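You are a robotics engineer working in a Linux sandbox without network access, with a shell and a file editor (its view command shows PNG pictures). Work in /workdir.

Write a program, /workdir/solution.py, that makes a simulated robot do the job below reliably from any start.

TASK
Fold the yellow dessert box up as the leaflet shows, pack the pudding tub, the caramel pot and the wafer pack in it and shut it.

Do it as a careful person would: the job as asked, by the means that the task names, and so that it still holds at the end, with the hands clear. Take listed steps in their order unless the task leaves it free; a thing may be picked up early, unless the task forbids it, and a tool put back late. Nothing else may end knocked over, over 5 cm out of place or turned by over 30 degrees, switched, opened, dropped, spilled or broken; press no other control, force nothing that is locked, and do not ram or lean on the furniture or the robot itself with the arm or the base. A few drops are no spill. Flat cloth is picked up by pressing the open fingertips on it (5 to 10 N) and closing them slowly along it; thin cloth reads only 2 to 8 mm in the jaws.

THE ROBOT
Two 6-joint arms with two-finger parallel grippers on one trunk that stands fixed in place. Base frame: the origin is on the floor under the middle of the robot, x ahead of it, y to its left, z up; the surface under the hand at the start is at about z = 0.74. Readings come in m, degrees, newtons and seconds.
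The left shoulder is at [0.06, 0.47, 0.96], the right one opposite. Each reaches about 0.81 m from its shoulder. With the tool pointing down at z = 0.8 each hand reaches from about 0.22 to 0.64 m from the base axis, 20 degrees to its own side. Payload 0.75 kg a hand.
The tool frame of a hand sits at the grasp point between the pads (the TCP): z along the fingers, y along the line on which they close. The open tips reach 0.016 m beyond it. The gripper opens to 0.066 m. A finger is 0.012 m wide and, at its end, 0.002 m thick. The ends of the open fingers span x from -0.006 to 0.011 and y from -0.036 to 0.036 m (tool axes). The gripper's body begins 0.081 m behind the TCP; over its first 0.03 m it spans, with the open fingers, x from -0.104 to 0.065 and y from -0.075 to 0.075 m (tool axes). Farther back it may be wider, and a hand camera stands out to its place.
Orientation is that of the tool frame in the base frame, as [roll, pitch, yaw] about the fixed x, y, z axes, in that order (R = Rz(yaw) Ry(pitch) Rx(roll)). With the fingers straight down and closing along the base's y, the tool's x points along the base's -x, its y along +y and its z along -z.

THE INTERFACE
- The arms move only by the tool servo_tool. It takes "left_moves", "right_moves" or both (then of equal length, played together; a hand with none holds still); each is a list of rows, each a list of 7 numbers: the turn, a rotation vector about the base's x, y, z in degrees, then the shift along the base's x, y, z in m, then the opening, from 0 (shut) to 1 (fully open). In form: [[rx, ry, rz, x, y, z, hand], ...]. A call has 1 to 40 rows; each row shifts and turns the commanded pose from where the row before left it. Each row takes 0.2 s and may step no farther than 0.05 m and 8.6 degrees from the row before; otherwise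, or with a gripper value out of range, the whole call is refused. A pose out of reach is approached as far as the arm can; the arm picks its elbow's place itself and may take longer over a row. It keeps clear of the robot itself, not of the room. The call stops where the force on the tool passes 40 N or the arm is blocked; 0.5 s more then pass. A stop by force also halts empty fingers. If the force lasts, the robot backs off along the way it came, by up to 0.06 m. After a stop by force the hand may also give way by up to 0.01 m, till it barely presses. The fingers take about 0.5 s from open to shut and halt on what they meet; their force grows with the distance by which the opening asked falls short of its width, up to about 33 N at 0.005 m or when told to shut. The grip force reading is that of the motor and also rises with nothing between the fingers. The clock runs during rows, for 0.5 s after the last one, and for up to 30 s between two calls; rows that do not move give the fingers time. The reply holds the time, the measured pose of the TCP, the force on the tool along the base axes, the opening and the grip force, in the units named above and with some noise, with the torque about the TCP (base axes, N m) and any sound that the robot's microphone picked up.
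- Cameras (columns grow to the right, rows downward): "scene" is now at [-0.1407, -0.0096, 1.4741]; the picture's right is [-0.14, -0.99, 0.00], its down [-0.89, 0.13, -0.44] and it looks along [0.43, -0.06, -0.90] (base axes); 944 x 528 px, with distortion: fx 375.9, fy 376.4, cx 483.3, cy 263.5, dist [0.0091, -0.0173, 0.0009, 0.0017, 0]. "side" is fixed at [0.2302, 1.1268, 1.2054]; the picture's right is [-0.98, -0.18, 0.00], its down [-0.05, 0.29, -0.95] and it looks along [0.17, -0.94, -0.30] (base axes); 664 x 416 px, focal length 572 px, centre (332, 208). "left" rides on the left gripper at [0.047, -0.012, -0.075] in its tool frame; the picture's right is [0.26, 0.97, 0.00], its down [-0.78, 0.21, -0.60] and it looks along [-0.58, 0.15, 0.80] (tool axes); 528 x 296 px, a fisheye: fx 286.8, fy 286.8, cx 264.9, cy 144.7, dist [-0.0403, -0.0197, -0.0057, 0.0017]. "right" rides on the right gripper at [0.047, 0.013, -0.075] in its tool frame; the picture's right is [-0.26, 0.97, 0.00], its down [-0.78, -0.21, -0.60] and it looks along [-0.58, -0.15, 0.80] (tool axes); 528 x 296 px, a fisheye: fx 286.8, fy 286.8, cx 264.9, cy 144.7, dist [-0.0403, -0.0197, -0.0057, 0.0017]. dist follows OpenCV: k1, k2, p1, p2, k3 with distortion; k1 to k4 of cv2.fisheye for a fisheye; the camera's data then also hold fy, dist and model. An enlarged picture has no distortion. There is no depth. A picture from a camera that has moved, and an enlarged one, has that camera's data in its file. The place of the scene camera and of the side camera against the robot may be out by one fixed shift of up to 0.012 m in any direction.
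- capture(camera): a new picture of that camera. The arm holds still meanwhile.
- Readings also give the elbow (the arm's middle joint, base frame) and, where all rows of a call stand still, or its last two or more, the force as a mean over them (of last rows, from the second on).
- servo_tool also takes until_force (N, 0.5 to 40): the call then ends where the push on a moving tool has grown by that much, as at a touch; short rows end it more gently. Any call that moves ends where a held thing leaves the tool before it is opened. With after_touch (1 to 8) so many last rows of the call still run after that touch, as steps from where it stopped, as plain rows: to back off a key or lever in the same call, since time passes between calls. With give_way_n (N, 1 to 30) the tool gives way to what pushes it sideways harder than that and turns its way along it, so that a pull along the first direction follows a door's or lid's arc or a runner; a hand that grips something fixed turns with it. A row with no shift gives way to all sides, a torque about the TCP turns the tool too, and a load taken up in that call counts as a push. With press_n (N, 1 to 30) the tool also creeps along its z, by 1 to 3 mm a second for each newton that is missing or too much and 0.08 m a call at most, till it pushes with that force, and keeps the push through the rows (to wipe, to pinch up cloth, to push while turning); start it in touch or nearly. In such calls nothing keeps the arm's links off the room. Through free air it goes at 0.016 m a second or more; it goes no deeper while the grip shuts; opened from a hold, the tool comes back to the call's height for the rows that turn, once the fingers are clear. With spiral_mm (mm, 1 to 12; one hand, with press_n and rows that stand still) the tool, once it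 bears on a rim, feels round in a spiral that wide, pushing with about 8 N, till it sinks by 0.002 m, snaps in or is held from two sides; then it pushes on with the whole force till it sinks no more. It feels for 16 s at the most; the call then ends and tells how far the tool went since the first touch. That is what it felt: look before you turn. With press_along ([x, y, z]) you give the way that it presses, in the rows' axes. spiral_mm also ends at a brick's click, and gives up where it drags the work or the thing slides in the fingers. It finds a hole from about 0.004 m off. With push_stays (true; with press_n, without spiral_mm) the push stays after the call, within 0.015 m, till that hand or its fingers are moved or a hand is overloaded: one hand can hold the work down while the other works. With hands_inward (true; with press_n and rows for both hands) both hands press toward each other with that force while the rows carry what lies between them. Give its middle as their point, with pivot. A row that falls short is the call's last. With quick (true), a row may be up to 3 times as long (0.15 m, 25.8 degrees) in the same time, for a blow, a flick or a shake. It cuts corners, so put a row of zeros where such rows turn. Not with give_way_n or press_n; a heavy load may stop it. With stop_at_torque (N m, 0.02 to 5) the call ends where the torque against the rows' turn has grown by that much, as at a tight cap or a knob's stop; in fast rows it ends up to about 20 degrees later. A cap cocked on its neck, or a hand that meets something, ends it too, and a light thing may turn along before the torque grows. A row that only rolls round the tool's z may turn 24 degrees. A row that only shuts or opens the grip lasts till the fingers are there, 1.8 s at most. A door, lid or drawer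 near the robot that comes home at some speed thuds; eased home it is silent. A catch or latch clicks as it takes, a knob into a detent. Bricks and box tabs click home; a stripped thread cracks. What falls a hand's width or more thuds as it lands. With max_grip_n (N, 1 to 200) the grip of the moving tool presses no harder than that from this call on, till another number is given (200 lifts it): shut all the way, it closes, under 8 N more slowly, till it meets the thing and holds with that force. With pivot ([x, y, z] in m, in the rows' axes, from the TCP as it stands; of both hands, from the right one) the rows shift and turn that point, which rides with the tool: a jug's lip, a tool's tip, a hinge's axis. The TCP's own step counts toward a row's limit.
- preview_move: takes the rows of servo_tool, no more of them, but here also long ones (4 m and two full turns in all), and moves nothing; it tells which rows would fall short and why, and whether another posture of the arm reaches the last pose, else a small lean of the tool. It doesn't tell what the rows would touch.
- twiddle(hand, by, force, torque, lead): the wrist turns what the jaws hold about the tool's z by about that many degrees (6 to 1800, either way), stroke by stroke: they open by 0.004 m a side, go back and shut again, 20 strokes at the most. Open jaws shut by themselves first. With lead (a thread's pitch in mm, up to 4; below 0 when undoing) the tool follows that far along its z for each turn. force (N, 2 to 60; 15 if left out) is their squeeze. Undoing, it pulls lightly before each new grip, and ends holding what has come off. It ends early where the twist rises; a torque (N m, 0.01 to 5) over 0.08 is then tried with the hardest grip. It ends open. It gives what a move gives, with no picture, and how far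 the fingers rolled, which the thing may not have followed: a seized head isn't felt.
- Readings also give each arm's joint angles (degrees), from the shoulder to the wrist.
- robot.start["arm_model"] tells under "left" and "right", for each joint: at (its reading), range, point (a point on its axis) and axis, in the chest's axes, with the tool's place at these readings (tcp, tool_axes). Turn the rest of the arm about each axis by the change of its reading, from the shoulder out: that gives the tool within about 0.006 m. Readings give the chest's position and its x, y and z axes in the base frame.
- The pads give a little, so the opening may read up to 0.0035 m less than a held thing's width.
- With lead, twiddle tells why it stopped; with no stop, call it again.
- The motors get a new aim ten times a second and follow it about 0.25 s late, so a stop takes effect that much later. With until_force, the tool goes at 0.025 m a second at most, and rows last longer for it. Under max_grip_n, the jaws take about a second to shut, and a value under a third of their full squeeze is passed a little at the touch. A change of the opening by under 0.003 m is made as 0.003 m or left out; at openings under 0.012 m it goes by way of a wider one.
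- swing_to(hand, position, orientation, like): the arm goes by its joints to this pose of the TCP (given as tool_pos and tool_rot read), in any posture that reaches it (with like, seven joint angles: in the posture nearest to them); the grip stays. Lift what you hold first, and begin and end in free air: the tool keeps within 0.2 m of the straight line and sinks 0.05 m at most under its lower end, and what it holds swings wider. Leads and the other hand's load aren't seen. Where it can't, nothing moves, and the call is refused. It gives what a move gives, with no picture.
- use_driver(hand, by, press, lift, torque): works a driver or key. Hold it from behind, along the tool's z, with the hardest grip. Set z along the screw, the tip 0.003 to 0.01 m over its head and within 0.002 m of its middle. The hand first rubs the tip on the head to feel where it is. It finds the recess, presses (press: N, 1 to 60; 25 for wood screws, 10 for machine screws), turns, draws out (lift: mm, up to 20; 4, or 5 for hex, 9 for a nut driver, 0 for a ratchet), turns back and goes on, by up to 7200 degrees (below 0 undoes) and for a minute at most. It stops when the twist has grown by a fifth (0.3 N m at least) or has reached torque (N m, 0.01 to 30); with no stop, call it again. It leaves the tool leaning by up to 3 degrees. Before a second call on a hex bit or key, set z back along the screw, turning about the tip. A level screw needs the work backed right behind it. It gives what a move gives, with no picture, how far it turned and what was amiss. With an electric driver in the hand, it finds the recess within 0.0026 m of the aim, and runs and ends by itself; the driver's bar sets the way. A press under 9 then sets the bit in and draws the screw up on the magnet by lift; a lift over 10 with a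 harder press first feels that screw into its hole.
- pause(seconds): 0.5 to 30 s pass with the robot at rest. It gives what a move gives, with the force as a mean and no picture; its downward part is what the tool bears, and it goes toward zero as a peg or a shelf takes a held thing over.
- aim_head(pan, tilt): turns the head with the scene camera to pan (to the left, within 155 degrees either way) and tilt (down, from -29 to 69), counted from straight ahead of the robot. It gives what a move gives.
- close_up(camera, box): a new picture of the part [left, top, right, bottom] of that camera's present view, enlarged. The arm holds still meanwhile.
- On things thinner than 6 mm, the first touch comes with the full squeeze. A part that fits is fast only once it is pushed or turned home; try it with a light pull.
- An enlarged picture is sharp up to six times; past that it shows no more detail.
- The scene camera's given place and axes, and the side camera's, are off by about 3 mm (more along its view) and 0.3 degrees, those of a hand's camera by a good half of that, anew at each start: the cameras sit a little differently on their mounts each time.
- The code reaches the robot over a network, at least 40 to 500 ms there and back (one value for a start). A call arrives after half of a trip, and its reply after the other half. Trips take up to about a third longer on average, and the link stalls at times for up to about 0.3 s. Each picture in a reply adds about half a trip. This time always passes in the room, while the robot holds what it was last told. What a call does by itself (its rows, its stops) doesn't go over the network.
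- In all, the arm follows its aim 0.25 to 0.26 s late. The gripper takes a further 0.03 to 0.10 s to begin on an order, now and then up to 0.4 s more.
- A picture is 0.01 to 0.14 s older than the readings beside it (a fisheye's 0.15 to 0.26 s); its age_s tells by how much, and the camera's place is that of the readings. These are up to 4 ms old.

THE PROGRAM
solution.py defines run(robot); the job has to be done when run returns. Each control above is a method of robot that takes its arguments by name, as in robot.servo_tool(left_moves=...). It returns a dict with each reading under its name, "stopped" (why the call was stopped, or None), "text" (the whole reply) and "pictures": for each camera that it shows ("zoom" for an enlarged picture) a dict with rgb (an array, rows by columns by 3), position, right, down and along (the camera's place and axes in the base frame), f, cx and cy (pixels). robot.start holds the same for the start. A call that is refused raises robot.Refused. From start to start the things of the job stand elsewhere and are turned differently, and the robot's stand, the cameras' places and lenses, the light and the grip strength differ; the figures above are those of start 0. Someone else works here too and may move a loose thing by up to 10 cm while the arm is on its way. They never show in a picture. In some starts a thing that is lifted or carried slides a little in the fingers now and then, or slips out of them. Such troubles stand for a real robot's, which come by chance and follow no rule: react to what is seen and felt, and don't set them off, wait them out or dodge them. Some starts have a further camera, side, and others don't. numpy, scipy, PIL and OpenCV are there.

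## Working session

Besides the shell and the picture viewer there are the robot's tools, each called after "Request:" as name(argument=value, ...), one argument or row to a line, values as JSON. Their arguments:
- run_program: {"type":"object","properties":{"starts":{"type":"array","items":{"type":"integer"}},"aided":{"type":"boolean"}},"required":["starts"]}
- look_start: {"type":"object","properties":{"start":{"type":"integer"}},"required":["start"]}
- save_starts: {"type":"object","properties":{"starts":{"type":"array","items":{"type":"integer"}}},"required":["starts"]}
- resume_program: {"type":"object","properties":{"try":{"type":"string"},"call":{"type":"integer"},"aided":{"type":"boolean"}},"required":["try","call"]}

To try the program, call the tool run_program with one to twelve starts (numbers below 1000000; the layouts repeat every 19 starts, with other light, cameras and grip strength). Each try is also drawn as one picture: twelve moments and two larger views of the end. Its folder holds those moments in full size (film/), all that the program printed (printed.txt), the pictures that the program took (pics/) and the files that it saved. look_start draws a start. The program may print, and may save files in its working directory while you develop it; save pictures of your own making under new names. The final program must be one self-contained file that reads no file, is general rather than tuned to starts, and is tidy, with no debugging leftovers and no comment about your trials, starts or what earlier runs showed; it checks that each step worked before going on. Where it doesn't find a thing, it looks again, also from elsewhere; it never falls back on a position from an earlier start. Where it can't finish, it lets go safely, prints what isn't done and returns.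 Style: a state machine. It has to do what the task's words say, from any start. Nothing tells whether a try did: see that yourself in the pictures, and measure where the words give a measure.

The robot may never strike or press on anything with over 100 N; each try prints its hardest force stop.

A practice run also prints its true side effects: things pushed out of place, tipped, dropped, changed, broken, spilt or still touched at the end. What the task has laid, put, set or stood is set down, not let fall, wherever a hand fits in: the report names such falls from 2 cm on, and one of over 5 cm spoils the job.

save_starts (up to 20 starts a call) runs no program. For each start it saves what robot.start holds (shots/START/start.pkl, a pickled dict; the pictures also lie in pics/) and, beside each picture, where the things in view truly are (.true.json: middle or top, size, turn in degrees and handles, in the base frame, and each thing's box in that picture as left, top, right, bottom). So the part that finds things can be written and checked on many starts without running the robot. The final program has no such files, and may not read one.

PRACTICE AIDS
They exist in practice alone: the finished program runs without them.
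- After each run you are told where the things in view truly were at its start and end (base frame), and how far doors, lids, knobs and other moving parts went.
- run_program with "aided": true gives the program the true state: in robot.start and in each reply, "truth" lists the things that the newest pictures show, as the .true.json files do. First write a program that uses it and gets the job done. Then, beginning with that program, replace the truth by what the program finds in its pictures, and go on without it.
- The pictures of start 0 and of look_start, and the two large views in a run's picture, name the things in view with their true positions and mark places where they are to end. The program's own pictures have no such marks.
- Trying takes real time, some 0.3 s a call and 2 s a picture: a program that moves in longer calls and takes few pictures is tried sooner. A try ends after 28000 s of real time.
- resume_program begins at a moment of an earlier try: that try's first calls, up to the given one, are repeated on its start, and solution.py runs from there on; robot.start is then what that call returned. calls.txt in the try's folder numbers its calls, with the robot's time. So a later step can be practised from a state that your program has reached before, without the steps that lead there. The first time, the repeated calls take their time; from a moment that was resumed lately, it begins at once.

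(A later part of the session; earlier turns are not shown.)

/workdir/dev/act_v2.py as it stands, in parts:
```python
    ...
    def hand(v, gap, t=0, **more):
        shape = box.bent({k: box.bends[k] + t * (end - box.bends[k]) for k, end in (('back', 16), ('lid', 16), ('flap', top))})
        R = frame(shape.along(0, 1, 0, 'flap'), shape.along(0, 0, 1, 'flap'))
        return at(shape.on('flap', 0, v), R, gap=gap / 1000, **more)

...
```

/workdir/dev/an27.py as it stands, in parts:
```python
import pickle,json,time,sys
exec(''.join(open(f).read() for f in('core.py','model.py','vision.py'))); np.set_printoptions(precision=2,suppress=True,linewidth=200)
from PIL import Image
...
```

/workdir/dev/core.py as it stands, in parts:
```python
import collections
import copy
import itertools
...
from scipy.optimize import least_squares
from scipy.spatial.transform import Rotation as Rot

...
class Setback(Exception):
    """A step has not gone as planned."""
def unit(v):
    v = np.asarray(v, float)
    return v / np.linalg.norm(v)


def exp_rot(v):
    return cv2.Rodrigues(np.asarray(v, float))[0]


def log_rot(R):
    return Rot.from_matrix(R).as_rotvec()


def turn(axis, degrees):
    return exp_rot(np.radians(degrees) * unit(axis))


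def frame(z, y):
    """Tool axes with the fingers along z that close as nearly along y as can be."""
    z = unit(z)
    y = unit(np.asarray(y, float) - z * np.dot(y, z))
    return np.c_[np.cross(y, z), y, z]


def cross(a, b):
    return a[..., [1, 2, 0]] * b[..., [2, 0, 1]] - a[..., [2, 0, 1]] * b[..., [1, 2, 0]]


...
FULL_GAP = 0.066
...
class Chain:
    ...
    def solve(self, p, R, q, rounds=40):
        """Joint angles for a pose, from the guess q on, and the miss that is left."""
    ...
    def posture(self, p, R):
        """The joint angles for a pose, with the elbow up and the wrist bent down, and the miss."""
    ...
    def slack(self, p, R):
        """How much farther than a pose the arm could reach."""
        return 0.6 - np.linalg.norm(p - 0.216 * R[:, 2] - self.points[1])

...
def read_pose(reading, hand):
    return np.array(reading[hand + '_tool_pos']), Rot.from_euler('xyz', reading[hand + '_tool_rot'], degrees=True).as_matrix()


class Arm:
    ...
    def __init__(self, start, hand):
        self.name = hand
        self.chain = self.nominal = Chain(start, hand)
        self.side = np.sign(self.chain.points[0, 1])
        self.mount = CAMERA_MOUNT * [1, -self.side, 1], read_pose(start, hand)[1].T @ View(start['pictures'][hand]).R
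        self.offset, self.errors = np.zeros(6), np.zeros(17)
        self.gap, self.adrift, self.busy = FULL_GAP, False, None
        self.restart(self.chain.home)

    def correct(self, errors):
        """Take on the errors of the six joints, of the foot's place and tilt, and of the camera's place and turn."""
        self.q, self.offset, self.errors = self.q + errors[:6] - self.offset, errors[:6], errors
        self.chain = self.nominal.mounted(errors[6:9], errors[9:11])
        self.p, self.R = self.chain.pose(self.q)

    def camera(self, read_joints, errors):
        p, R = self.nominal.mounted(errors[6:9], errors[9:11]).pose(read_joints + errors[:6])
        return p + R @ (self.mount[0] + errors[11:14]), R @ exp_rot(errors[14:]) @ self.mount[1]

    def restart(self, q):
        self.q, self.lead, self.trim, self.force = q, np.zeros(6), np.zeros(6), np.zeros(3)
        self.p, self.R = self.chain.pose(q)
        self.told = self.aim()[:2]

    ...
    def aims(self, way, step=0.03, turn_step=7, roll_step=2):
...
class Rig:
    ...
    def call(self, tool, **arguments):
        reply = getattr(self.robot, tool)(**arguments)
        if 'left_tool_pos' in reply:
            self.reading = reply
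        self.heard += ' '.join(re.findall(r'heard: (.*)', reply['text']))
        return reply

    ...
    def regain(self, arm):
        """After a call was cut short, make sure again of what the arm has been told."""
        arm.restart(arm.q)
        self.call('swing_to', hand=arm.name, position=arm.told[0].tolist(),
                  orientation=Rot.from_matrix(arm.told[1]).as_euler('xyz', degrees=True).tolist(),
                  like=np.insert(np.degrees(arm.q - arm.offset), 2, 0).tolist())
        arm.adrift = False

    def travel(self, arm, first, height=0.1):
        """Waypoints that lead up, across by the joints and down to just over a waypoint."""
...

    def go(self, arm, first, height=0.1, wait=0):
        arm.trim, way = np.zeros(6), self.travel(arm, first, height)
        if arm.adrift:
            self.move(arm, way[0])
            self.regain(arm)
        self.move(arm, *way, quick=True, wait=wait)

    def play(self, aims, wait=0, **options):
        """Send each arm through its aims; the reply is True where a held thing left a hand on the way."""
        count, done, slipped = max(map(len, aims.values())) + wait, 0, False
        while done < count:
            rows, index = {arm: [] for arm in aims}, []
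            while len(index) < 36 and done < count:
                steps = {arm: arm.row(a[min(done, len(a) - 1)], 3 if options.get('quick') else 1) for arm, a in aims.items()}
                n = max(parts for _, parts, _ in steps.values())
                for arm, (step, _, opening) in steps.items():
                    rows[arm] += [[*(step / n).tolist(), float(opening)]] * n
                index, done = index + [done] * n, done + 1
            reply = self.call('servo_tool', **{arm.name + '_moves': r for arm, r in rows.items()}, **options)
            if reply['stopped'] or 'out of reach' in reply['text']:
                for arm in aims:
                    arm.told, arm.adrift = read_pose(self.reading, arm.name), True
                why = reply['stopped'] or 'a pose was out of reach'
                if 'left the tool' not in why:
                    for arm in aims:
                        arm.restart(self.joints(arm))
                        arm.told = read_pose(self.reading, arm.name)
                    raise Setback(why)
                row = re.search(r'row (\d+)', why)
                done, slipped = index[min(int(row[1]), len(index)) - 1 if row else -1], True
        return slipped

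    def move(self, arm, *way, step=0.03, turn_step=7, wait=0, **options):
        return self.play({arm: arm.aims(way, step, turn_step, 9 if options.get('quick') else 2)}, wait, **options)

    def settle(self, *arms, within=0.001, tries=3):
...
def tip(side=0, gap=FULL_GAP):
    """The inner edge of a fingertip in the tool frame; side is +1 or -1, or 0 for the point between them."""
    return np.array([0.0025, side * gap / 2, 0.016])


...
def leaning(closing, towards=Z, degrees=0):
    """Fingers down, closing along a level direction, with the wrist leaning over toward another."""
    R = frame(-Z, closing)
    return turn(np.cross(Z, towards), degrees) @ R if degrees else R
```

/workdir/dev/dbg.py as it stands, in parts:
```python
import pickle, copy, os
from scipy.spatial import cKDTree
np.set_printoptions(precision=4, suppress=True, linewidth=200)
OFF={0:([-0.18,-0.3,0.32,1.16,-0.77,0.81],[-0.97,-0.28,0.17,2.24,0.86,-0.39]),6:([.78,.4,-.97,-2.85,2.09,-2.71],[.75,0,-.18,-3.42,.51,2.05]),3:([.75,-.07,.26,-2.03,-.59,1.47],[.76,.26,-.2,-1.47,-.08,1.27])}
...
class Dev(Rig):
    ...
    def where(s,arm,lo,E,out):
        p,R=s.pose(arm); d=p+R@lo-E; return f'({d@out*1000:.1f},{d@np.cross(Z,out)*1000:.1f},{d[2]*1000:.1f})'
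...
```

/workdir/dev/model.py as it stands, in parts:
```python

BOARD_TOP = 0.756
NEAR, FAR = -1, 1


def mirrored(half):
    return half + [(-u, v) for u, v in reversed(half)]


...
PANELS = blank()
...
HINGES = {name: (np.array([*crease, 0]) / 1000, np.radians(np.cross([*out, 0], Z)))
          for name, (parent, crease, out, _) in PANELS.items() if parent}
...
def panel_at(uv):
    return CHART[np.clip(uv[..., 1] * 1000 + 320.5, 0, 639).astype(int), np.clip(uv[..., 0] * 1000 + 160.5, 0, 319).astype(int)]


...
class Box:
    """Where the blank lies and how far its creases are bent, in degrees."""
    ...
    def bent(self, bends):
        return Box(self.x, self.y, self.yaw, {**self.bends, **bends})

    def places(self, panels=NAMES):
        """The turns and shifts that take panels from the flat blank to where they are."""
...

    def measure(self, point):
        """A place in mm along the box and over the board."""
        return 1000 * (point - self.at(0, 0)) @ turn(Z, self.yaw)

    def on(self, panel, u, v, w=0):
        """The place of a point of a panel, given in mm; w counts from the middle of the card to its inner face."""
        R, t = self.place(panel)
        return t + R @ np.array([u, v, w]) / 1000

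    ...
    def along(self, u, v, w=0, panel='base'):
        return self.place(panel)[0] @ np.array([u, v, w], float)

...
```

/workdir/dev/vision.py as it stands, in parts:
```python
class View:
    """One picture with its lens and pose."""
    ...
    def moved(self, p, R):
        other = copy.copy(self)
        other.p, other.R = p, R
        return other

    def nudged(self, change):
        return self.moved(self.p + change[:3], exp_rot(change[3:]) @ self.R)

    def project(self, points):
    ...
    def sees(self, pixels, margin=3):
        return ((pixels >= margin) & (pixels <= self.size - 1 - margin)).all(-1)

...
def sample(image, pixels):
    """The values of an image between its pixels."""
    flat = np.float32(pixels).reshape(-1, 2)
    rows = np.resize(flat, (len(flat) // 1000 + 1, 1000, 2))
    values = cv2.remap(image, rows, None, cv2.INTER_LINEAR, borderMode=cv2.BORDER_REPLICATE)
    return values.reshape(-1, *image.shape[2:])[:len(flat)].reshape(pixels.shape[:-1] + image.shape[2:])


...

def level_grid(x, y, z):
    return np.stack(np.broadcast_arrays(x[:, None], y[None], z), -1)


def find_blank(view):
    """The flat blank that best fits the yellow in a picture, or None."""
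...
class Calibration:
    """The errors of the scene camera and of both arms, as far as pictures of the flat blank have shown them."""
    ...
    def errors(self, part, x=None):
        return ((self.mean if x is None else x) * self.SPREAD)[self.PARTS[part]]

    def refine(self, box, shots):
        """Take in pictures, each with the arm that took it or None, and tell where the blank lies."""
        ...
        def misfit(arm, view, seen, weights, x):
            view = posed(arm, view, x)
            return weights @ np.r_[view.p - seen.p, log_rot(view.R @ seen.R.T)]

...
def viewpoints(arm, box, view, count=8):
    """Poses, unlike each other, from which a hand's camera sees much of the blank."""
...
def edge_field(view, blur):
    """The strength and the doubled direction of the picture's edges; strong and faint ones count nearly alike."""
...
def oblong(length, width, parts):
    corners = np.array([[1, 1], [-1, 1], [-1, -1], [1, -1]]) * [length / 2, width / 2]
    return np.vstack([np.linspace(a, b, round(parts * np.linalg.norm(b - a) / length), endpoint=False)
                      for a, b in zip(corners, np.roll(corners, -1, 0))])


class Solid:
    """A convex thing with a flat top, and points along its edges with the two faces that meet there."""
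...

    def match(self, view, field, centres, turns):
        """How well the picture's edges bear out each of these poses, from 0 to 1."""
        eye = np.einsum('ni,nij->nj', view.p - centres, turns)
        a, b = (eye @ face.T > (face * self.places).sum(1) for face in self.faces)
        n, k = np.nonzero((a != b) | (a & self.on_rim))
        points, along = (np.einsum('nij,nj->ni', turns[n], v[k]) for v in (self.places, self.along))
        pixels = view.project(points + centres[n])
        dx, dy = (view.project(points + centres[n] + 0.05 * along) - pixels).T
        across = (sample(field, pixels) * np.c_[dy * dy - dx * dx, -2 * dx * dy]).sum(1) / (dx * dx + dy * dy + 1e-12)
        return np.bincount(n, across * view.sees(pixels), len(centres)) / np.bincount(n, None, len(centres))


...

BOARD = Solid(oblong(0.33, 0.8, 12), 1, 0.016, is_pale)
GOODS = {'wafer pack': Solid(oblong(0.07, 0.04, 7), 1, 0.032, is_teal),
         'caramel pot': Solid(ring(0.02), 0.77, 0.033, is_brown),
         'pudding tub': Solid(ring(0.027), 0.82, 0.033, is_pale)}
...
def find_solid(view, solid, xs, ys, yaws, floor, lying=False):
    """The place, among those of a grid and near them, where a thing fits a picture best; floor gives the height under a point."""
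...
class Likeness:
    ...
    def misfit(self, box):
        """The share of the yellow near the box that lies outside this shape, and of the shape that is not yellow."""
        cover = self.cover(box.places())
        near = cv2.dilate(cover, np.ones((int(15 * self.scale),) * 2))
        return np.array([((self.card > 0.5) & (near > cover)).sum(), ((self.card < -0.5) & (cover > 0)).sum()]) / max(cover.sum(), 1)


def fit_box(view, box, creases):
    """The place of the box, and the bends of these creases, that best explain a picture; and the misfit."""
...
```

View /tmp/m.png

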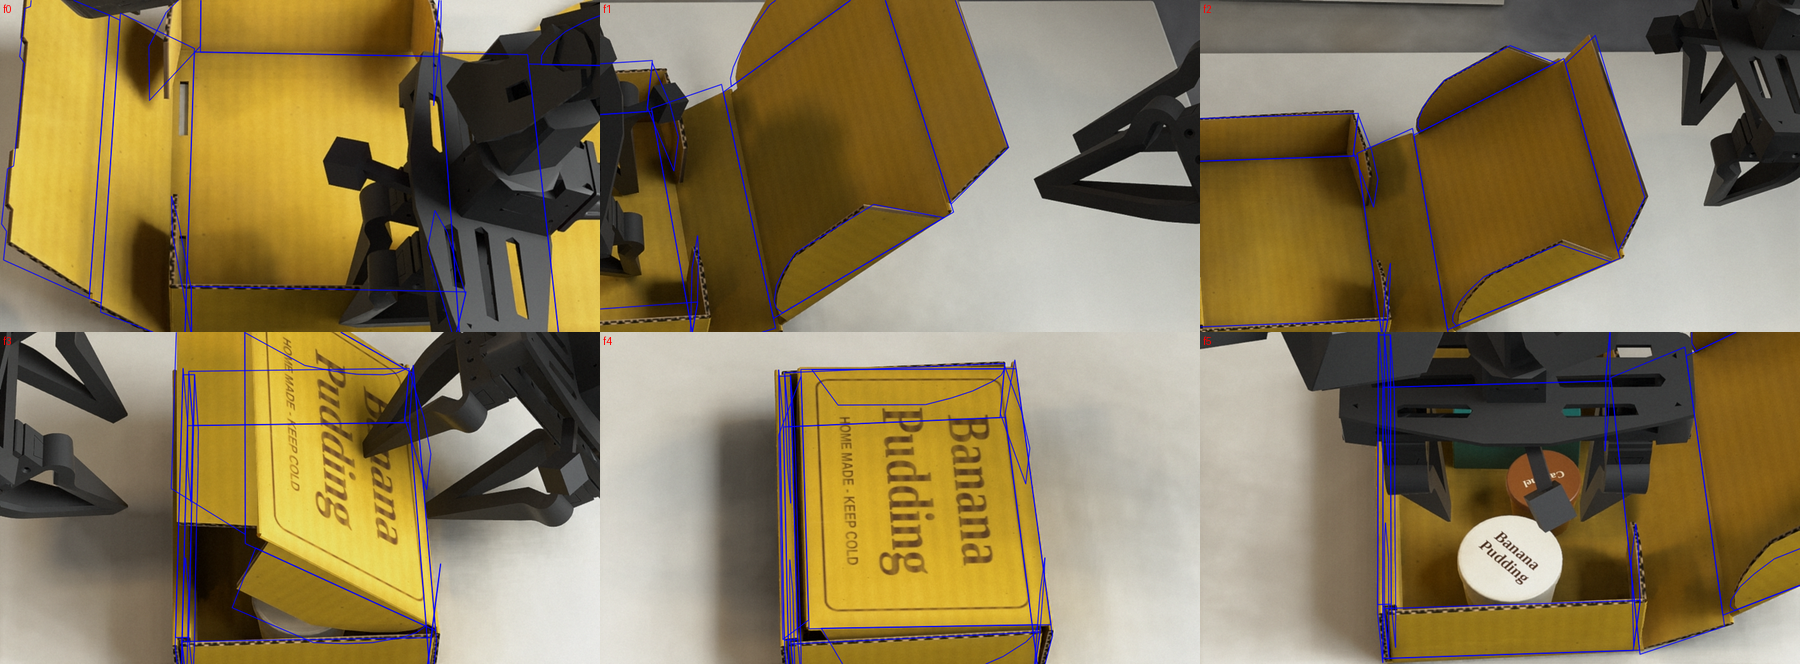

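```bash
cd /workdir/dev; python - <<'E'
s=open('core.py').read()
s=s.replace("self.gap, self.adrift, self.busy = FULL_GAP, False, None","self.gap, self.adrift, self.parked, self.load = FULL_GAP, False, False, None")
s=s.replace("""        reply = getattr(self.robot, tool)(**arguments)
""","""        try:
            reply = getattr(self.robot, tool)(**arguments)
        except self.robot.Refused as refusal:
            raise Setback(f'{tool} was refused: {refusal}') from None
""")
a=s.index('    def go(self'); b=s.index('    def move(self')
s=s[:a]+'''    def go(self, arm, first, height=0.1, wait=0):
        arm.trim = np.zeros(6)
        self.move(arm, *self.travel(arm, first, height), quick=True, wait=wait)

    def play(self, aims, wait=0, **options):
        """Send each arm through its aims, and go on where card has only slid out of the fingers."""
        count, done = max(map(len, aims.values())) + wait, 0
        while done < count:
            rows, index = {arm: [] for arm in aims}, []
            while len(index) < 36 and done < count:
                steps = {arm: arm.row(a[min(done, len(a) - 1)], 3 if options.get('quick') else 1) for arm, a in aims.items()}
                n = max(parts for _, parts, _ in steps.values())
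                for arm, (step, _, opening) in steps.items():
                    rows[arm] += [[*(step / n).tolist(), float(opening)]] * n
                index, done = index + [done] * n, done + 1
            for arm in aims:
                arm.parked = False
            reply = self.call('servo_tool', **{arm.name + '_moves': r for arm, r in rows.items()}, **options)
            if reply['stopped'] or 'out of reach' in reply['text']:
                why = reply['stopped'] or 'a pose was out of reach'
                carry_on = 'left the tool' in why and not any(arm.load for arm in aims)
                for arm in aims:
                    if not carry_on:
                        arm.restart(self.joints(arm))
                    arm.told, arm.adrift = read_pose(self.reading, arm.name), True
                if not carry_on:
                    raise Setback(why)
                row = re.search(r'row (\\d+)', why)
                done = index[min(int(row[1]), len(index)) - 1 if row else -1]

    def together(self, ways, wait=0, **options):
        self.play({arm: arm.aims(way, roll_step=9 if options.get('quick') else 2) for arm, way in ways.items()}, wait, **options)

'''+s[b:]
s=s.replace("        return self.play({arm: arm.aims(way, step, turn_step,","        self.play({arm: arm.aims(way, step, turn_step,")
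open('core.py','w').write(s)

s=open('model.py').read()
s=s.replace("BOARD_TOP = 0.756\n","TABLE_TOP, BOARD_TOP = 0.74, 0.756\n")
s=s.replace('''    def measure(self''','''    def surface(self):
        grid = level_grid(np.arange(-0.138, 0.14, 0.006), np.arange(-0.276, 0.17, 0.006), 0)
        return np.vstack([grid[panel_at(grid) == k] @ R.T + t for k, (R, t) in enumerate(self.places())])

    def measure(self''')
s=s.replace('''def mirrored(half):''','''def level_grid(x, y, z):
    return np.stack(np.broadcast_arrays(x[:, None], y[None], z), -1)


def mirrored(half):''')
open('model.py','w').write(s)
s=open('vision.py').read()
s=s.replace('''def level_grid(x, y, z):
    return np.stack(np.broadcast_arrays(x[:, None], y[None], z), -1)


''','')
s=s.replace('''    def match(self, view''','''    def surface(self, place):
        stance, lift = self.stance(place.lying)
        points = np.vstack([self.places * [k, k, 1] for k in (1, 0.7, 0.3)])
        return points @ (turn(Z, place.yaw) @ stance).T + place.foot + lift * Z

    def match(self, view''')
s=s.replace("BOARD = Solid(oblong(0.33, 0.8, 12), 1, 0.016, is_pale)","BOARD_HALF = np.array([0.165, 0.4])\nBOARD = Solid(oblong(*2 * BOARD_HALF, 12), 1, BOARD_TOP - TABLE_TOP, is_pale)")
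s=s.replace("Solid(oblong(0.07, 0.04, 7)","Solid(oblong(0.07, 0.04, 10)")
open('vision.py','w').write(s)
E
cat > eyes.py <<'E'


class Eyes(Rig):
    """The robot with what it knows of the things in front of it."""

    def __init__(self, robot):
        super().__init__(robot)
        self.calibration, self.scene = Calibration(), None
        self.box, self.board, self.table_end, self.goods = None, None, None, {}
        self.loose = []

    def picture(self, camera):
        return View(self.call('capture', camera=camera)['pictures'][camera])

    def hand_picture(self, arm):
        view = self.picture(arm.name)
        view.joints = self.joints(arm) - arm.offset
        return view.moved(*arm.camera(view.joints, arm.errors))

    def close_up(self, points, corrected=True):
        """An enlarged picture from the scene camera that shows all these points."""
        error = self.calibration.errors('scene')
        pixels = self.scene.nudged(error).project(points)
        part = np.r_[np.maximum(pixels.min(0) - 8, 0), np.minimum(pixels.max(0) + 8, self.scene.size)]
        view = View(self.call('close_up', camera='scene', box=part.tolist())['pictures']['zoom'])
        return view.nudged(error) if corrected else view

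    def search_blank(self):
        for pan, tilt in (0, 54), (-25, 50), (25, 50), (0, 40):
            self.call('aim_head', pan=pan, tilt=tilt)
            self.scene = self.picture('scene')
            self.box = find_blank(self.scene)
            if self.box:
                return
        raise Setback('the flat box is nowhere to be seen')

    def calibrate(self):
        """Let all three cameras look at the flat blank, and learn from it where they and the hands truly are."""
        shots = [(None, self.close_up(self.box.corners(), corrected=False))]
        for arm in self.left, self.right:
            for pose in viewpoints(arm, self.box, View(self.robot.start['pictures'][arm.name])):
                self.go(arm, pose, wait=6)
                shots.append((arm, self.hand_picture(arm)))
            park(self, arm)
        self.box = self.calibration.refine(self.box, shots)
        for arm in self.left, self.right:
            arm.correct(self.calibration.errors(arm.name))

    def look_at_board(self):
        """Find the board, and how far beyond its left end the table goes."""
        self.scene = self.picture('scene')
        view = self.scene.nudged(self.calibration.errors('scene'))
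        xs, ys = self.box.x + np.arange(-0.12, 0.12, 0.008), self.box.y + np.arange(-0.3, 0.2, 0.008)
        board = find_solid(view, BOARD, xs, ys, np.arange(-8, 9, 2), lambda xy: np.full(len(xy), TABLE_TOP))
        if board.score < 0.5:
            raise Setback('the board is not to be seen')
        self.board, beyond = board, BOARD_HALF[1] + np.arange(0.025, 0.3, 0.004)
        points = level_grid(np.arange(-0.15, 0.15, 0.005), beyond, 0) @ turn(Z, board.yaw).T + board.foot
        edge = np.median(np.linalg.norm(sample(edge_field(view, 1.5), view.project(points)), axis=-1), axis=0) > 0.3
        self.table_end = beyond[edge.argmax() if edge.any() else -1]

    def on_board(self, xy):
        """A place along the board's own axes."""
        return (xy[..., :2] - self.board.foot[:2]) @ turn(Z, self.board.yaw)[:2, :2]

    def floor(self, xy, margin=0):
        return np.where((np.abs(self.on_board(xy)) < BOARD_HALF + margin).all(-1), BOARD_TOP, TABLE_TOP)

    def look_at_box(self):
        """Measure where the box is and how far its loose creases are bent."""
        for margin in 0.01, 0.04, 0.1:
            corners = self.box.corners()
            view = self.close_up(np.vstack([corners + margin * d for d in (X, -X, Y, -Y)]))
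            self.box, misfit = fit_box(view, self.box, self.loose)
            if misfit[0] < 0.03 and view.sees(view.project(self.box.corners())).all():
                return
        raise Setback('the box does not look as it should')

    def find(self, view, name, xs, ys, floor, lying=False):
        solid = GOODS[name]
        yaws = np.arange(0, 360, 30) if lying else [0] if solid.round else np.arange(0, 180, 15)
        return find_solid(view, solid, xs, ys, yaws, floor, lying)

    def find_again(self, view, name, reach=0.016):
        """A thing near the place where it was seen last, or None."""
        last, span = self.goods[name], np.arange(-reach, reach + 0.001, 0.004)
        place = self.find(view, name, last.foot[0] + span, last.foot[1] + span, lambda xy: np.full(len(xy), last.foot[2]), last.lying)
        return place if place.score > min(0.6, 0.85 * last.score) else None

    def find_anywhere(self, view, name, xs, ys):
        """A thing in the tray or around it, standing or lying, or None."""
        areas = [(xs, ys, self.floor, 0.6)]
        if self.box.bends['rim'] > 45:
            inside = self.box.x + np.arange(-0.072, 0.073, 0.004), self.box.y + np.arange(-0.048, 0.045, 0.004)
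            areas.insert(0, (*inside, lambda xy: np.full(len(xy), BOARD_TOP + 0.003), 0.42))
        for xs, ys, floor, needed in areas:
            place = self.find(view, name, xs, ys, floor)
            if GOODS[name].round and place.score < 0.68:
                place = max(place, self.find(view, name, xs, ys, floor, lying=True), key=lambda p: p.score - 0.08 * p.lying)
            if place.score > needed:
                return place
        return None

    def look_at_goods(self):
        """Find the three things, with the left hand's camera if the scene camera doesn't show one."""
        x, y, _ = self.board.foot
        xs, ys = np.arange(x - 0.22, x + 0.22, 0.004), np.arange(self.box.y - 0.07, y + self.table_end, 0.004)
        view = self.close_up(np.vstack([level_grid(xs[[0, -1]], ys[[0, -1]], z).reshape(-1, 3) for z in (TABLE_TOP, BOARD_TOP + 0.04)]))
        found = {name: name in self.goods and self.find_again(view, name) or self.find_anywhere(view, name, xs, ys) for name in GOODS}
        for y in np.linspace(max(ys[0], 0), ys[-1], 3):
            if all(found.values()):
                break
            self.go(self.left, dict(p=np.array([0.38, y + 0.08, 0.98]), R=leaning(-X, Y, 15)), wait=6)
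            view = self.hand_picture(self.left)
            found = {name: place or self.find_anywhere(view, name, xs, ys) for name, place in found.items()}
        park(self, self.left)
        self.goods = {name: place for name, place in found.items() if place}
E
cat > act.py <<'E'


def park(rig, *arms):
    """Take hands that touch nothing out of the way and out of the picture."""
    height = rig.box.corners()[:, 2].max() - BOARD_TOP + 0.05 if rig.box else 0.15
    ways = {}
    for arm in arms:
        if not arm.parked:
            arm.trim = np.zeros(6)
            rest = dict(p=np.array([0.32, 0.45 * arm.side, 0.95]), R=leaning(-arm.side * X))
            ways[arm] = rig.travel(arm, rest, max(height, 0.1))
    if ways:
        rig.together(ways, quick=True, max_grip_n=200)
    for arm in ways:
        if arm.adrift:
            rig.regain(arm)
        arm.parked = True


def let_go(rig, *arms):
    """Ease off, open what is shut, and draw back along the fingers."""
    ways = {arm: [dict(force=0 * Z, rows=2), dict(gap=max(arm.gap, 0.03), rows=1 if arm.gap > 0.03 else 4), dict(p=arm.p - 0.045 * arm.R[:, 2])]
            for arm in arms if not arm.parked}
    if ways:
        rig.together(ways)


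def hold(rig, arm, u, v, lean, towards=None, closing=None, force=20, gap=0.0, height=3):
    """Press on the box from above with both fingertips."""
    box = rig.box
    place = box.at(u, v, height)
    towards = box.along(*towards) if towards else unit((arm.chain.points[0] - place) * [1, 1, 0])
    R = leaning(box.along(*(closing or (-arm.side, 0))), towards, lean)
    rig.go(arm, at(place + 0.015 * Z, R, gap=gap))
    rig.settle(arm, within=0.003)
    rig.move(arm, at(place, R, step=0.008), dict(force=-force * Z))


def drag(rig, arm, goal, v, lean):
    """Slide the box over the board under two fingertips."""
    hold(rig, arm, 0, v, lean, towards=(0, arm.side), force=6, gap=0.06)
    T = turn(Z, goal.yaw - rig.box.yaw)
    p = goal.at(0, 0) + T @ (arm.p - rig.box.at(0, 0))
    rig.move(arm, dict(force=2 * unit(p - arm.p) - 6 * Z), dict(p=p, R=T @ arm.R, step=0.011), wait=2)
    rig.box = goal


class Hook:
    """The outer finger of an open hand, as a hook under a cut edge that turns about a crease."""

    def __init__(self, rig, arm, crease, edge, tilt=12, lean=10, gap=FULL_GAP):
        self.rig, self.arm, self.edge, self.gap = rig, arm, edge, gap
        point, axis = rig.box.on('base', *PANELS[crease][1]), unit(rig.box.along(*HINGES[crease][1]))
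        self.pivot = point + axis * ((edge - point) @ axis)
        spoke = edge - self.pivot
        self.out, self.length = unit(spoke * [1, 1, 0]), np.linalg.norm(spoke)
        self.start = np.degrees(np.arcsin(spoke[2] / self.length))
        across = axis * np.sign(axis @ (arm.chain.points[0] - edge))
        R = turn(np.cross(Z, self.out), tilt) @ leaning(np.cross(Z, across), across, lean)
        self.R = R @ turn(Z, 180) if abs(arm.chain.posture(edge, R)[0][5]) > np.radians(171) else R
        self.corner = tip(np.sign(self.R[:, 1] @ self.out), gap) - 0.004 * np.sign(self.R[2, 0]) * min(lean / 10, 1) * X
        self.depth, self.push, self.arc = 0, 0, []

    def at(self, point, **more):
        return at(point, self.R, self.corner, **more)

    def catch(self, push, lowest):
        """Come down outside the edge, no lower than lowest over the board, and bear on it."""
        self.depth, self.push = min(0.012, self.edge[2] - BOARD_TOP - lowest), push
        place = self.edge - self.depth * Z
        self.rig.go(self.arm, self.at(self.edge + 0.012 * (self.out + Z), gap=self.gap))
        self.rig.settle(self.arm, within=0.0015)
        self.rig.move(self.arm, self.at(place + 0.008 * self.out, step=0.008, force=-2 * Z),
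                      self.at(place, force=-Z - push * self.out, rows=3), dict(rows=1))

    def swing(self, top, pace, moment=0.1, press=0):
        """Take the edge up to an angle; toward the upright the finger goes over to the outer face."""
        for angle in np.linspace(self.start, top, int((top - self.start) / pace) + 2)[1:]:
            c, s, over = np.cos(np.radians(angle)), np.sin(np.radians(angle)), np.interp(angle, [60, 90], [0, 1])
            radial, normal, r = c * self.out + s * Z, c * Z - s * self.out, self.length - 0.012 * over
            force = moment / r * min((angle - self.start) / 15, 1) * normal - np.interp(angle, [30, 60], [self.push, 0]) * radial
            self.arc.append(self.at(self.pivot + r * radial - self.depth * (1 - over) * Z - 0.0015 * over * normal, force=force, rows=1))
        self.rig.move(self.arm, *self.arc, *[dict(force=press * normal)] * (press > 0), wait=2)
        if press:
            self.rig.move(self.arm, dict(force=normal), *self.arc[-2:-7:-1])

    def leave(self, rise):
        p = self.arm.p
        self.rig.move(self.arm, dict(p=p + 0.012 * self.out + rise * Z, force=0 * Z, rows=3), dict(p=p + 0.03 * self.out + 0.045 * Z))


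def prime_side(rig, s, top):
    """Pin one side down and lift the whole blank by the opposite, overhanging one: the pinned side keeps a slant."""
    if s == FAR:
        hold(rig, rig.right, 118, -133, 0, closing=(0, 1), gap=0.064)
        hook = Hook(rig, rig.left, ('side', s), rig.box.on(('side', -s), -139.7, 30), lean=20)
    else:
        hold(rig, rig.left, -118, 45, 10, towards=(0, 1), closing=(0, 1), gap=0.064)
        hook = Hook(rig, rig.right, ('side', s), rig.box.on(('side', -s), 139.7, -45), lean=25)
    hook.catch(3, -0.012)
    hook.swing(top, 4, moment=0.25)
    rig.move(hook.arm, *hook.arc[-2::-1], hook.at(hook.edge - hook.depth * Z, force=-hook.out))
    hook.leave(0)
    rig.box.bends['side', s] = 9


def fold_side(rig, s, press):
    """Fold a side far over, so that it springs back to about upright."""
    edge = rig.box.on(('side', s), s * 139.7, -38)
    hook = Hook(rig, rig.right, ('side', s), edge, lean=10 if s == NEAR else 20)
    hook.catch(3, 0 if rig.floor(edge, 0.002) == BOARD_TOP else -0.008)
    hook.swing(150, 8, press=press)
    hook.leave(0.03)
    rig.box.bends['side', s] = 80


def fold_ear(rig, arm, ear, lean):
    """Sweep an ear round with the outer finger, held low, and squeeze it toward its side."""
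    box, s, out = rig.box, ear[1], PANELS[ear][2][1]
    R = leaning(box.along(-out, 0), box.along(0, out), lean)
    outer = np.sign(R[:, 1] @ box.along(s, 0))

    def finger(u, v, gap, fu=0, fv=0, height=10, **more):
        return at(box.at(s * u, out * v, height), R, tip(outer, gap / 1000), gap=gap / 1000, force=box.along(s * fu, out * fv), **more)

    v = 104 if out > 0 else 101
    rig.go(arm, finger(138, v, 66, height=60))
    rig.settle(arm, within=0.003)
    rig.move(arm, finger(138, v, 66), finger(94, v, 50, -1), finger(76, v - 3, 44, -1.2), finger(62, 90, 44, -0.8, -0.8),
             finger(54, 70, 44, 0, -1), step=0.01)
    rig.move(arm, finger(55, 48, 36, 0.5, -1), finger(64, 35, 20, 1, -0.7), finger(75, 31, 10, 1.3, -0.5), step=0.008, wait=2)
    rig.move(arm, finger(58, 36, 10, height=25, rows=3), finger(52, 50, 10, height=80, rows=3))
    box.bends[ear] = 84


def grip_side(rig, arm, s, lean=23):
    """Take a side by its faces, which stands it upright."""
    box, v = rig.box, 22 * arm.side
    R = leaning(box.along(-arm.side, 0), box.along(0, arm.side), lean)
    rig.go(arm, at(box.at(s * 97, v + 3 * arm.side, 65), R, gap=0.05))
    rig.move(arm, at(box.at(s * 95, v, 20), R, step=0.015), at(box.at(s * 91.5, v, 20), R, gap=0, rows=4), wait=2)
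    box.bends['side', s] = 90


def raise_front(rig):
    """Tilt the blank by its near side, hook the front edge, and swing the front wall up."""
    box, holder = rig.box, rig.right
    grip_side(rig, holder, NEAR)
    held = holder.p
    rig.move(holder, dict(p=held + box.along(0.003, 0, 0.04), step=0.008, force=box.along(0, 0.7)))
    hook = Hook(rig, rig.left, 'front', box.on('inner', 0, 168) + 0.0192 * Z, tilt=15, lean=0)
    hook.catch(2.2, 0.002)
    rig.move(holder, dict(p=held, step=0.008, force=box.along(0, 1.5)), dict(force=box.along(0, 1, -15)))
    hook.swing(100, 6)
    hook.leave(0.03)
    box.bends['front'] = 50


def roll_front(rig):
    """Stand the front wall up, roll the inner wall over the ears and pinch it against them."""
    box, arm = rig.box, rig.left
    grip_side(rig, rig.right, NEAR)
    rig.move(rig.right, dict(force=box.along(0, 1, -15)))

    def finger(v, height, gap, fv=0, fz=0, lean=0, up=0, **more):
        R = leaning(box.along(0, 1), box.along(0, 1), lean)
        local = tip(-1, gap / 1000) - np.array([0, 0.4 * up + 2 * (up > 0), up]) / 1000
        return at(box.at(12, v, height), R, local, gap=gap / 1000, force=box.along(0, fv, fz), **more)

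    _, v, height = box.measure(box.on('inner', 12, 168))
    rig.go(arm, finger(v + 15, height, 0, lean=28, up=12), height=0.13)
    way = []
    for angle in np.linspace(np.degrees(np.arctan2(height, v - 66.6)), 90, 9):
        c, s, push = np.cos(np.radians(angle)), np.sin(np.radians(angle)), np.interp(angle, [30, 70], [1.5, 0])
        way.append(finger(66.6 + 101 * c + 1.5 * s, 101 * s, np.interp(angle, [45, 90], [0, 60]), -push * c - 0.5 * s, 0.5 * c - push * s,
                          np.interp(angle, [50, 90], [28, 12]), 12, rows=1 if way else 3))
    rig.move(arm, *way)
    angles = np.radians([20, 35, 50, 65, 80, 95])
    way = [finger(62 - 40 * s + 3 * c, 50 + 40 * c + 3 * s, gap, -2.5 * c, -2.5 * s, 14, rows=2)
           for c, s, gap in zip(np.cos(angles), np.sin(angles), (66, 66, 66, 62, 56, 51))]
    rig.move(arm, *way[:3])
    rig.move(arm, *way[3:])
    rig.move(arm, finger(25, 36, 46, 0, -2.5, 13, rows=2), finger(31, 24, 39, 0, -2, 10, rows=2), finger(39, 19, 29, 0, -1, 6, rows=2),
             finger(39, 3.5, 30, 0, -8, rows=5), wait=2)
    rig.move(arm, finger(39, 5, 30, rows=2), finger(54, 5, 14, rows=4), finger(63.3, 5, 0, rows=4), wait=5)
    rig.move(arm, finger(48, 8, 30, rows=3), finger(48, 70, 30))
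    box.bends.update({'front': 90, 'rim': 80, 'inner': 100, **{(part, s): 90 for part in ('side', 'front ear') for s in (NEAR, FAR)}})


def press_rim(rig, lean, force):
    """Press on the top of the front wall with both fingertips of the left hand."""
    box, arm = rig.box, rig.left
    R = leaning(box.along(-1, 0), box.along(0, 1), lean)
    corner = tip() - 0.004 * np.sign(R[2, 0]) * X
    rig.go(arm, at(box.at(0, 62, 70), R, corner, gap=0.06))
    rig.settle(arm, within=0.0015)
    rig.move(arm, at(box.at(0, 62, 51), R, corner, step=0.008), dict(force=-force * Z), wait=2)


def raise_back(rig):
    """Tip the tray by its front wall, hook the end of the flap, and swing the back wall up."""
    box, holder = rig.box, rig.left
    R = leaning(box.along(0, 1), box.along(-1, 0), 20)
    grip = at(box.at(-15, 63.3, 22), R)
    rig.go(holder, at(box.at(-28, 63.3, 65), R, gap=0.04))
    rig.move(holder, dict(grip, step=0.015), dict(gap=0, rows=3), wait=2)
    edge, T = box.at(0, 68, 0), turn(box.along(-1, 0), 7)
    rig.move(holder, dict(p=edge + T @ (grip['p'] - edge), R=T @ R, rows=4))
    hook = Hook(rig, rig.right, 'back', box.on('flap', 15, -275) + 0.0245 * Z, tilt=15, lean=0, gap=0.05)
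    hook.catch(1.8, 0.002)
    rig.move(holder, dict(grip, rows=4), dict(force=-12 * Z))
    hook.swing(96, 4)
    rig.move(hook.arm, *[dict(point, force=point['force'] / 2) for point in hook.arc[:int(0.46 * len(hook.arc)):-1]])
    hook.leave(0.03)
    box.bends.update(back=33, lid=5)


def wing_jaws(box, s, roll, out, v, gap, flip=1, slant=0, **more):
    """The waypoint with the fingers along a wing's crease, rolled round it and so far out from it."""
    c, n = np.cos(np.radians(roll)), np.sin(np.radians(roll))
    R = frame(box.along(s * c * slant, 1, n * slant, 'lid'), flip * box.along(-s * n, 0, c, 'lid'))
    return at(box.on('lid', s * (87.1 + out * c), v, out * n), R, gap=gap / 1000, **more)


def turn_wing(rig, s):
    """Turn a wing up by its faces; the lid is bent forward meanwhile, so that it stays steep."""
    box, arm, start = rig.box, rig.right, rig.box.bends['wing', s]
    rig.go(arm, wing_jaws(box, s, start, 24, -250, 60), height=0.2)
    rig.move(arm, dict(rows=2), wing_jaws(box, s, start, 23, -200, 60, step=0.015), dict(gap=0, rows=3), wait=2)
    shapes = [box.bent({'lid': lid}) for lid in np.linspace(box.bends['lid'], 44, 18)]
    rig.move(arm, *[wing_jaws(shape, s, roll, 23, -200, 0, rows=1) for shape, roll in zip(shapes, np.linspace(start, 112, 18))], wait=2)
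    rig.move(arm, wing_jaws(shapes[-1], s, 95, 28, -200, 50, rows=4), wing_jaws(shapes[-1], s, 95, 40, -290, 50))
    box.bends.update({('wing', s): 55, 'lid': 20})


def pinch_wing(rig, s):
    """Take wing and lid from outside, and pinch the fold flat."""
    box, arm = rig.box, rig.right

    def jaws(roll, *place, **more):
        return wing_jaws(box, s, roll, *place, -s, 0.34 * (180 - roll) / 60, **more)

    rig.go(arm, jaws(120, -18, -305, 66), height=0.2)
    rig.move(arm, dict(rows=2), jaws(120, -18, -260, 66), dict(rows=2), jaws(120, -14, -190, 66), step=0.012, wait=1)
    way = [jaws(180 - half, 33 * np.cos(np.radians(half)) - 12 + half / 9, -190, 66 * np.sin(np.radians(half)), rows=2)
           for half in np.linspace(60, 0, 11)]
    rig.move(arm, *way[:5], wait=1)
    rig.move(arm, *way[5:], wait=3)
    rig.move(arm, jaws(160, 18, -190, 28, rows=3), jaws(135, 5, -190, 66, rows=4), jaws(135, -5, -300, 66), step=0.02)
    box.bends['wing', s] = 92


def fold_flap(rig, top):
    """Take the flap by its faces and bend it a little beyond square, lowering the lid meanwhile."""
    box, arm = rig.box, rig.right

    def jaws(v, gap, t=0, **more):
        shape = box.bent({k: box.bends[k] + t * (end - box.bends[k]) for k, end in (('back', 16), ('lid', 16), ('flap', top))})
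        R = frame(shape.along(0, 1, 0, 'flap'), shape.along(0, 0, 1, 'flap'))
        return at(shape.on('flap', 0, v), R, gap=gap / 1000, **more)

    rig.go(arm, jaws(-300, 60), height=0.2)
    rig.move(arm, jaws(-252, 60, step=0.015), dict(gap=0, rows=3), wait=2)
    rig.move(arm, *[jaws(-252, 0, t, rows=1) for t in np.linspace(0, 1, 27)[1:]], wait=2)
    rig.move(arm, dict(gap=FULL_GAP, rows=4), dict(p=arm.p - 0.05 * arm.R[:, 2]), step=0.015)
    rig.move(arm, dict(p=box.at(0, -230, 190), R=leaning(box.along(0, 1))))
    box.bends.update(back=25, lid=15, flap=58)


def straddle(box, lid, fv=0, fz=0, **more):
    """The waypoint with one fingertip behind the back wall and the other on the lid."""
    shape = box.bent({'back': 90, 'lid': lid})
    heel, crease, up = box.at(0, -68.3, 28), shape.on('lid', 0, -114.7, -1.5), shape.along(0, -1, 0, 'lid')
    k = (crease - heel) @ up
    toe = crease + up * (np.sqrt(k * k + FULL_GAP ** 2 - (crease - heel) @ (crease - heel)) - k)
    return at(heel, frame(np.cross(toe - heel, box.along(1, 0)), toe - heel), tip(-1), gap=FULL_GAP, force=box.along(0, fv, fz), **more)


def raise_lid(rig):
    """Push the lid up and half over, and end astride of its crease."""
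    box, arm = rig.box, rig.right

    def finger(back, lid, v, w, lean, push=0, shift=(0, 0, 0), **more):
        shape = box.bent({'back': back, 'lid': lid})
        R = leaning(box.along(0, 1), box.along(0, -1), lean)
        return at(shape.on('lid', 0, v, w) + box.along(*shift) / 1000, R, tip(1), gap=FULL_GAP, force=push * shape.along(0, 0, 1, 'lid'), **more)

    back, lid = box.bends['back'], box.bends['lid']
    rig.go(arm, finger(back, lid, -238, 0, 35, shift=(0, -55, 70)), height=0.18)
    way = [finger(back, lid, -238, 0, 35, shift=(0, -35, 10)), finger(back, lid, -238, 0, 35, shift=(0, -16, -12))]
    for t in np.linspace(0, 1, 9):
        shape = back + t * (90 - back), lid + t * (28 - lid)
        way.append(finger(*shape, -224 + 30 * t * t, -3 - 8 * max(np.cos(np.radians(sum(shape))), 0), 35 + 8 * t, t))
    rig.move(arm, *way, finger(90, 28, -160, -3, 48, 1), step=0.012)
    rig.move(arm, straddle(box, 48, 1.3, -1.4), step=0.006, wait=1)
    box.bends.update(back=90, lid=47)


def tuck_flap(rig):
    """Bend the flap under with both left fingertips, lower it behind the front wall and press the lid on."""
    box, arm, holder = rig.box, rig.left, rig.right
    lid, flap = box.bends['lid'], box.bends['flap']

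    def fingers(lid, flap, w=-1.5, push=0, **more):
        shape = box.bent({'lid': lid, 'flap': flap})
        place = shape.on('flap', 0, -264, w)
        force = push * unit(shape.on('lid', 0, -114.7) - place) - 0.15 * push * Z
        return at(place, leaning(box.along(-1, 0), box.along(0, 1), 32), tip() - 0.005 * X, gap=0.05, force=force, **more)

    rig.go(arm, fingers(lid, flap, -25))
    rig.settle(arm, holder, within=0.0015)
    rig.move(arm, fingers(lid, flap, step=0.008), wait=1)
    for lid, flap, push in (52, flap + 8, 1.5), (56, flap + 22, 2.5), (59, 98, 3), (63, 113, 3.3), (70, 113, 3.3), (75.5, 111, 3.2):
        rig.together({arm: [fingers(lid, flap, push=push, rows=4)], holder: [straddle(box, lid - 3, 0.95 * push, rows=4)]}, wait=1)
        rig.settle(arm, holder, within=0.002, tries=2)
    rig.move(holder, straddle(box, 76, 4, -4, rows=3))
    arm.trim, holder.trim = np.zeros(6), np.zeros(6)
    rig.together({arm: [dict(p=arm.p + box.along(0, 0.025, 0.004), force=0 * Z, rows=5)], holder: [straddle(box, 78, 0.5, -5, rows=5)]}, wait=1)
    rig.move(holder, straddle(box, 88, 0, -7, rows=5), wait=2)
    rig.move(arm, dict(p=arm.p + 0.03 * Z))
    box.bends.update(lid=90, flap=90)
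E
cat > carry.py <<'E'


SLOTS = {'wafer pack': (47, -8), 'caramel pot': (-1, -22), 'pudding tub': (-51, -2)}
ROOM = 0.165


def hand_points(gap):
    """Points on the fingers and on the body of a hand, in its tool frame."""
    fingers = [(0.0025 + x * min(0.0055 + 0.34 * d, 0.027), s * (gap / 2 + y * min(0.002 + 0.37 * d, 0.021)), 0.016 - d)
               for d in np.arange(0, 0.09, 0.006) for x in (-1, -0.5, 0, 0.5, 1) for y in (0, 1) for s in (-1, 1)]
    blocks = (((-0.03, 0.035), (-0.075, 0.075), (-0.102, -0.081)), ((-0.104, -0.03), (-0.024, 0.024), (-0.15, -0.095)),
              ((0.035, 0.065), (-0.03, 0.03), (-0.1, -0.066)))
    body = [p for block in blocks for p in itertools.product(*(np.linspace(a, b, int((b - a) / 0.012) + 2) for a, b in block))]
    return np.array(fingers + body)


class Transfer:
    """Moving one of the three things with the left hand."""

    def __init__(self, rig, name):
        self.rig, self.arm, self.name = rig, rig.left, name
        self.solid, self.place = GOODS[name], rig.goods[name]
        self.obstacles = np.vstack([rig.box.surface()] + [GOODS[other].surface(place) for other, place in rig.goods.items() if other != name])
        self.tree = cKDTree(self.obstacles)
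        stance, self.lift = self.solid.stance(self.place.lying)
        self.righting = turn(Z, self.place.yaw) @ stance.T @ turn(Z, -self.place.yaw)
        self.hands = {gap: hand_points(gap) for gap in (min(self.solid.width + more, FULL_GAP) for more in (0.026, 0.014))}
        self.grip_point = tip() - 0.006 * Z * self.place.lying
        self.grip_height = self.solid.height / 2 if self.place.lying else 0.009

    def taking(self, R, foot=None, **more):
        foot = self.place.foot if foot is None else foot
        return at(foot + (self.lift if self.place.lying else self.grip_height) * Z, R, self.grip_point, **more)

    def putting(self, R, foot, **more):
        return at(foot + self.grip_height * Z, R, self.grip_point, **more)

    def clearance(self, pose, gap):
        points = self.hands[gap] @ pose['R'].T + pose['p']
        ground = np.where(points[:, 0] < 0.205, 0.845, self.rig.floor(points, 0.006))
        return min(self.tree.query(points[points[:, 2] > ground + 0.012], distance_upper_bound=0.012)[0].min(), 0.012,
                   0.012 * ((points[:, 2] - ground).min() > 0.002))

    def joints(self, pose, near=None):
        """The joint angles for a pose if it is well within reach, else None."""
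        chain = self.arm.chain
        if chain.slack(pose['p'], pose['R']) < 0.008:
            return None
        q, miss = chain.posture(pose['p'], pose['R']) if near is None else chain.solve(pose['p'], pose['R'], near, 100)
        return q if miss < 1e-4 and abs(q[5]) < 2.9 and abs(q[3]) < 1.6 and 0.35 < q[4] < 2.1 else None

    def grasps(self, choices):
        """Of the choices (cost, tool axes, anything), those that the hand has room and reach for, the best first."""
        rated = [(cost + 4000 * (0.012 - room) + 500 * (FULL_GAP - gap), R, gap, more) for cost, R, more in choices for gap in self.hands
                 if (room := self.clearance(self.taking(R), gap)) > 0.004]
        for _, R, gap, more in sorted(rated, key=lambda r: r[0]):
            if (q := self.joints(self.taking(R))) is not None:
                yield R, gap, q, more

    def spots(self):
        """Free places on the board or the table beyond the room that the folding takes, the nearest first."""
        rig, radius = self.rig, self.solid.radius
        spots = level_grid(np.arange(0.29, 0.56, 0.01), np.arange(ROOM + radius + 0.012, 0.4, 0.01), 0).reshape(-1, 3)
        spots[:, 2], local = rig.floor(spots), rig.on_board(spots)
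        outside = (np.abs(local) - BOARD_HALF).max(1)
        firm = (outside < -radius - 0.005) | ((local[:, 1] > BOARD_HALF[1] + 0.055) & (np.abs(local[:, 0]) < BOARD_HALF[0] - 0.02))
        free = cKDTree(self.obstacles[:, :2]).query(spots[:, :2])[0]
        cost = np.linalg.norm(spots - self.place.foot, axis=1) + 3 * np.maximum(radius + 0.04 - free, 0) + 0.03 * (outside > 0)
        good = firm & (local[:, 1] < rig.table_end - radius - 0.02) & (free > radius + 0.02)
        return spots[good][cost[good].argsort()]

    def set_aside(self):
        """Stand the thing on a free spot; False if there is no way to."""
        yaw, choices = self.place.yaw, []
        for closing in range(0, 360, 15) if self.solid.round and not self.place.lying else (yaw + 90, yaw - 90):
            for lean in (45, 38, 52) if self.place.lying else (0, 12, -12, 24, -24, 34, -34):
                towards = turn(Z, yaw if self.place.lying else closing + 90) @ X
                choices.append((abs(lean - 45 * self.place.lying), leaning(turn(Z, closing) @ X, towards, lean), None))
        spots = self.spots()
        for R, gap, q, _ in itertools.islice(self.grasps(choices), 6):
            for spot, swivel in itertools.product(np.vstack([spots[:5], spots[5:150:5]]), (0, -30, 30, -60, 60, -90, 90)):
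                end = self.putting(turn(Z, swivel) @ self.righting @ R, spot)
                if self.clearance(end, min(self.hands)) > 0.01 and self.joints(end, q) is not None:
                    self.move(R, gap, spot, end['R'])
                    return True
        return False

    def pack(self):
        """Stand the thing in its place in the tray; False if there is no way to."""
        if self.place.lying:
            return False
        box, choices = self.rig.box, []
        foot = box.at(*SLOTS[self.name], 3)
        for flip in 1, -1:
            R = leaning(box.along(0, flip), box.along(-1, 0), 8) if self.solid.round else leaning(box.along(-flip, 0), box.along(0, 1), 10)
            if self.joints(self.putting(R, foot)) is not None:
                swivels = range(-90, 91, 15) if self.solid.round else [(self.place.yaw - box.yaw) % 180 + k for k in (-270, -90, 90)]
                choices += [(abs(swivel) / 10 + 3 * (flip < 0), turn(Z, swivel) @ R, R) for swivel in swivels if abs(swivel) < 150]
        for R, gap, q, R_end in self.grasps(choices):
            if self.joints(self.putting(R_end, foot), q) is not None:
                self.move(R, gap, foot, R_end)
                return True
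        return False

    def move(self, R, gap, foot, R_end):
        R_end = self.take(R, gap) @ R_end
        origin, R = self.place.foot, self.arm.R
        try:
            self.carry(origin, foot, R_end)
        except Setback:
            if self.holds():
                self.carry(self.arm.p + self.arm.R @ self.grip_point - self.grip_height * Z, origin, R)
            raise
        finally:
            self.release()
        self.rig.goods[self.name] = self.place._replace(foot=foot, lying=False, yaw=self.place.yaw + np.degrees(log_rot(R_end @ R.T)[2]))

    def holds(self):
        return self.solid.width - 0.013 < self.rig.gap(self.arm) < self.solid.width + 0.004

    def take(self, R, gap):
        """Look once more from just above the thing, and take it by its sides."""
        rig, arm = self.rig, self.arm
        over = self.height_near(self.place.foot, self.place.foot[2] + self.lift + self.solid.radius) - self.place.foot[2] + 0.015
        rig.go(arm, self.taking(R, self.place.foot + over * Z + 0.012 * R[:, 0], gap=FULL_GAP), height=0.12, wait=4)
        seen = rig.find_again(rig.hand_picture(arm), self.name, 0.012)
        if not seen or np.linalg.norm(seen.foot - self.place.foot) > 0.012:
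            del rig.goods[self.name]
            raise Setback(f'the {self.name} is no longer where it was')
        if not self.solid.round:
            R = turn(Z, (seen.yaw - self.place.yaw + 90) % 180 - 90) @ R
        self.place = seen
        rig.move(arm, self.taking(R, seen.foot + (over - 0.012) * Z, gap=gap))
        rig.settle(arm)
        rig.move(arm, self.taking(R), step=0.012)
        rig.settle(arm, within=0.0015)
        rig.move(arm, dict(gap=0, rows=1), wait=4, max_grip_n=5)
        arm.load = self.name
        return np.eye(3)

    def height_near(self, point, least):
        near = np.linalg.norm((self.obstacles - point)[:, :2], axis=1) < self.solid.radius + 0.035
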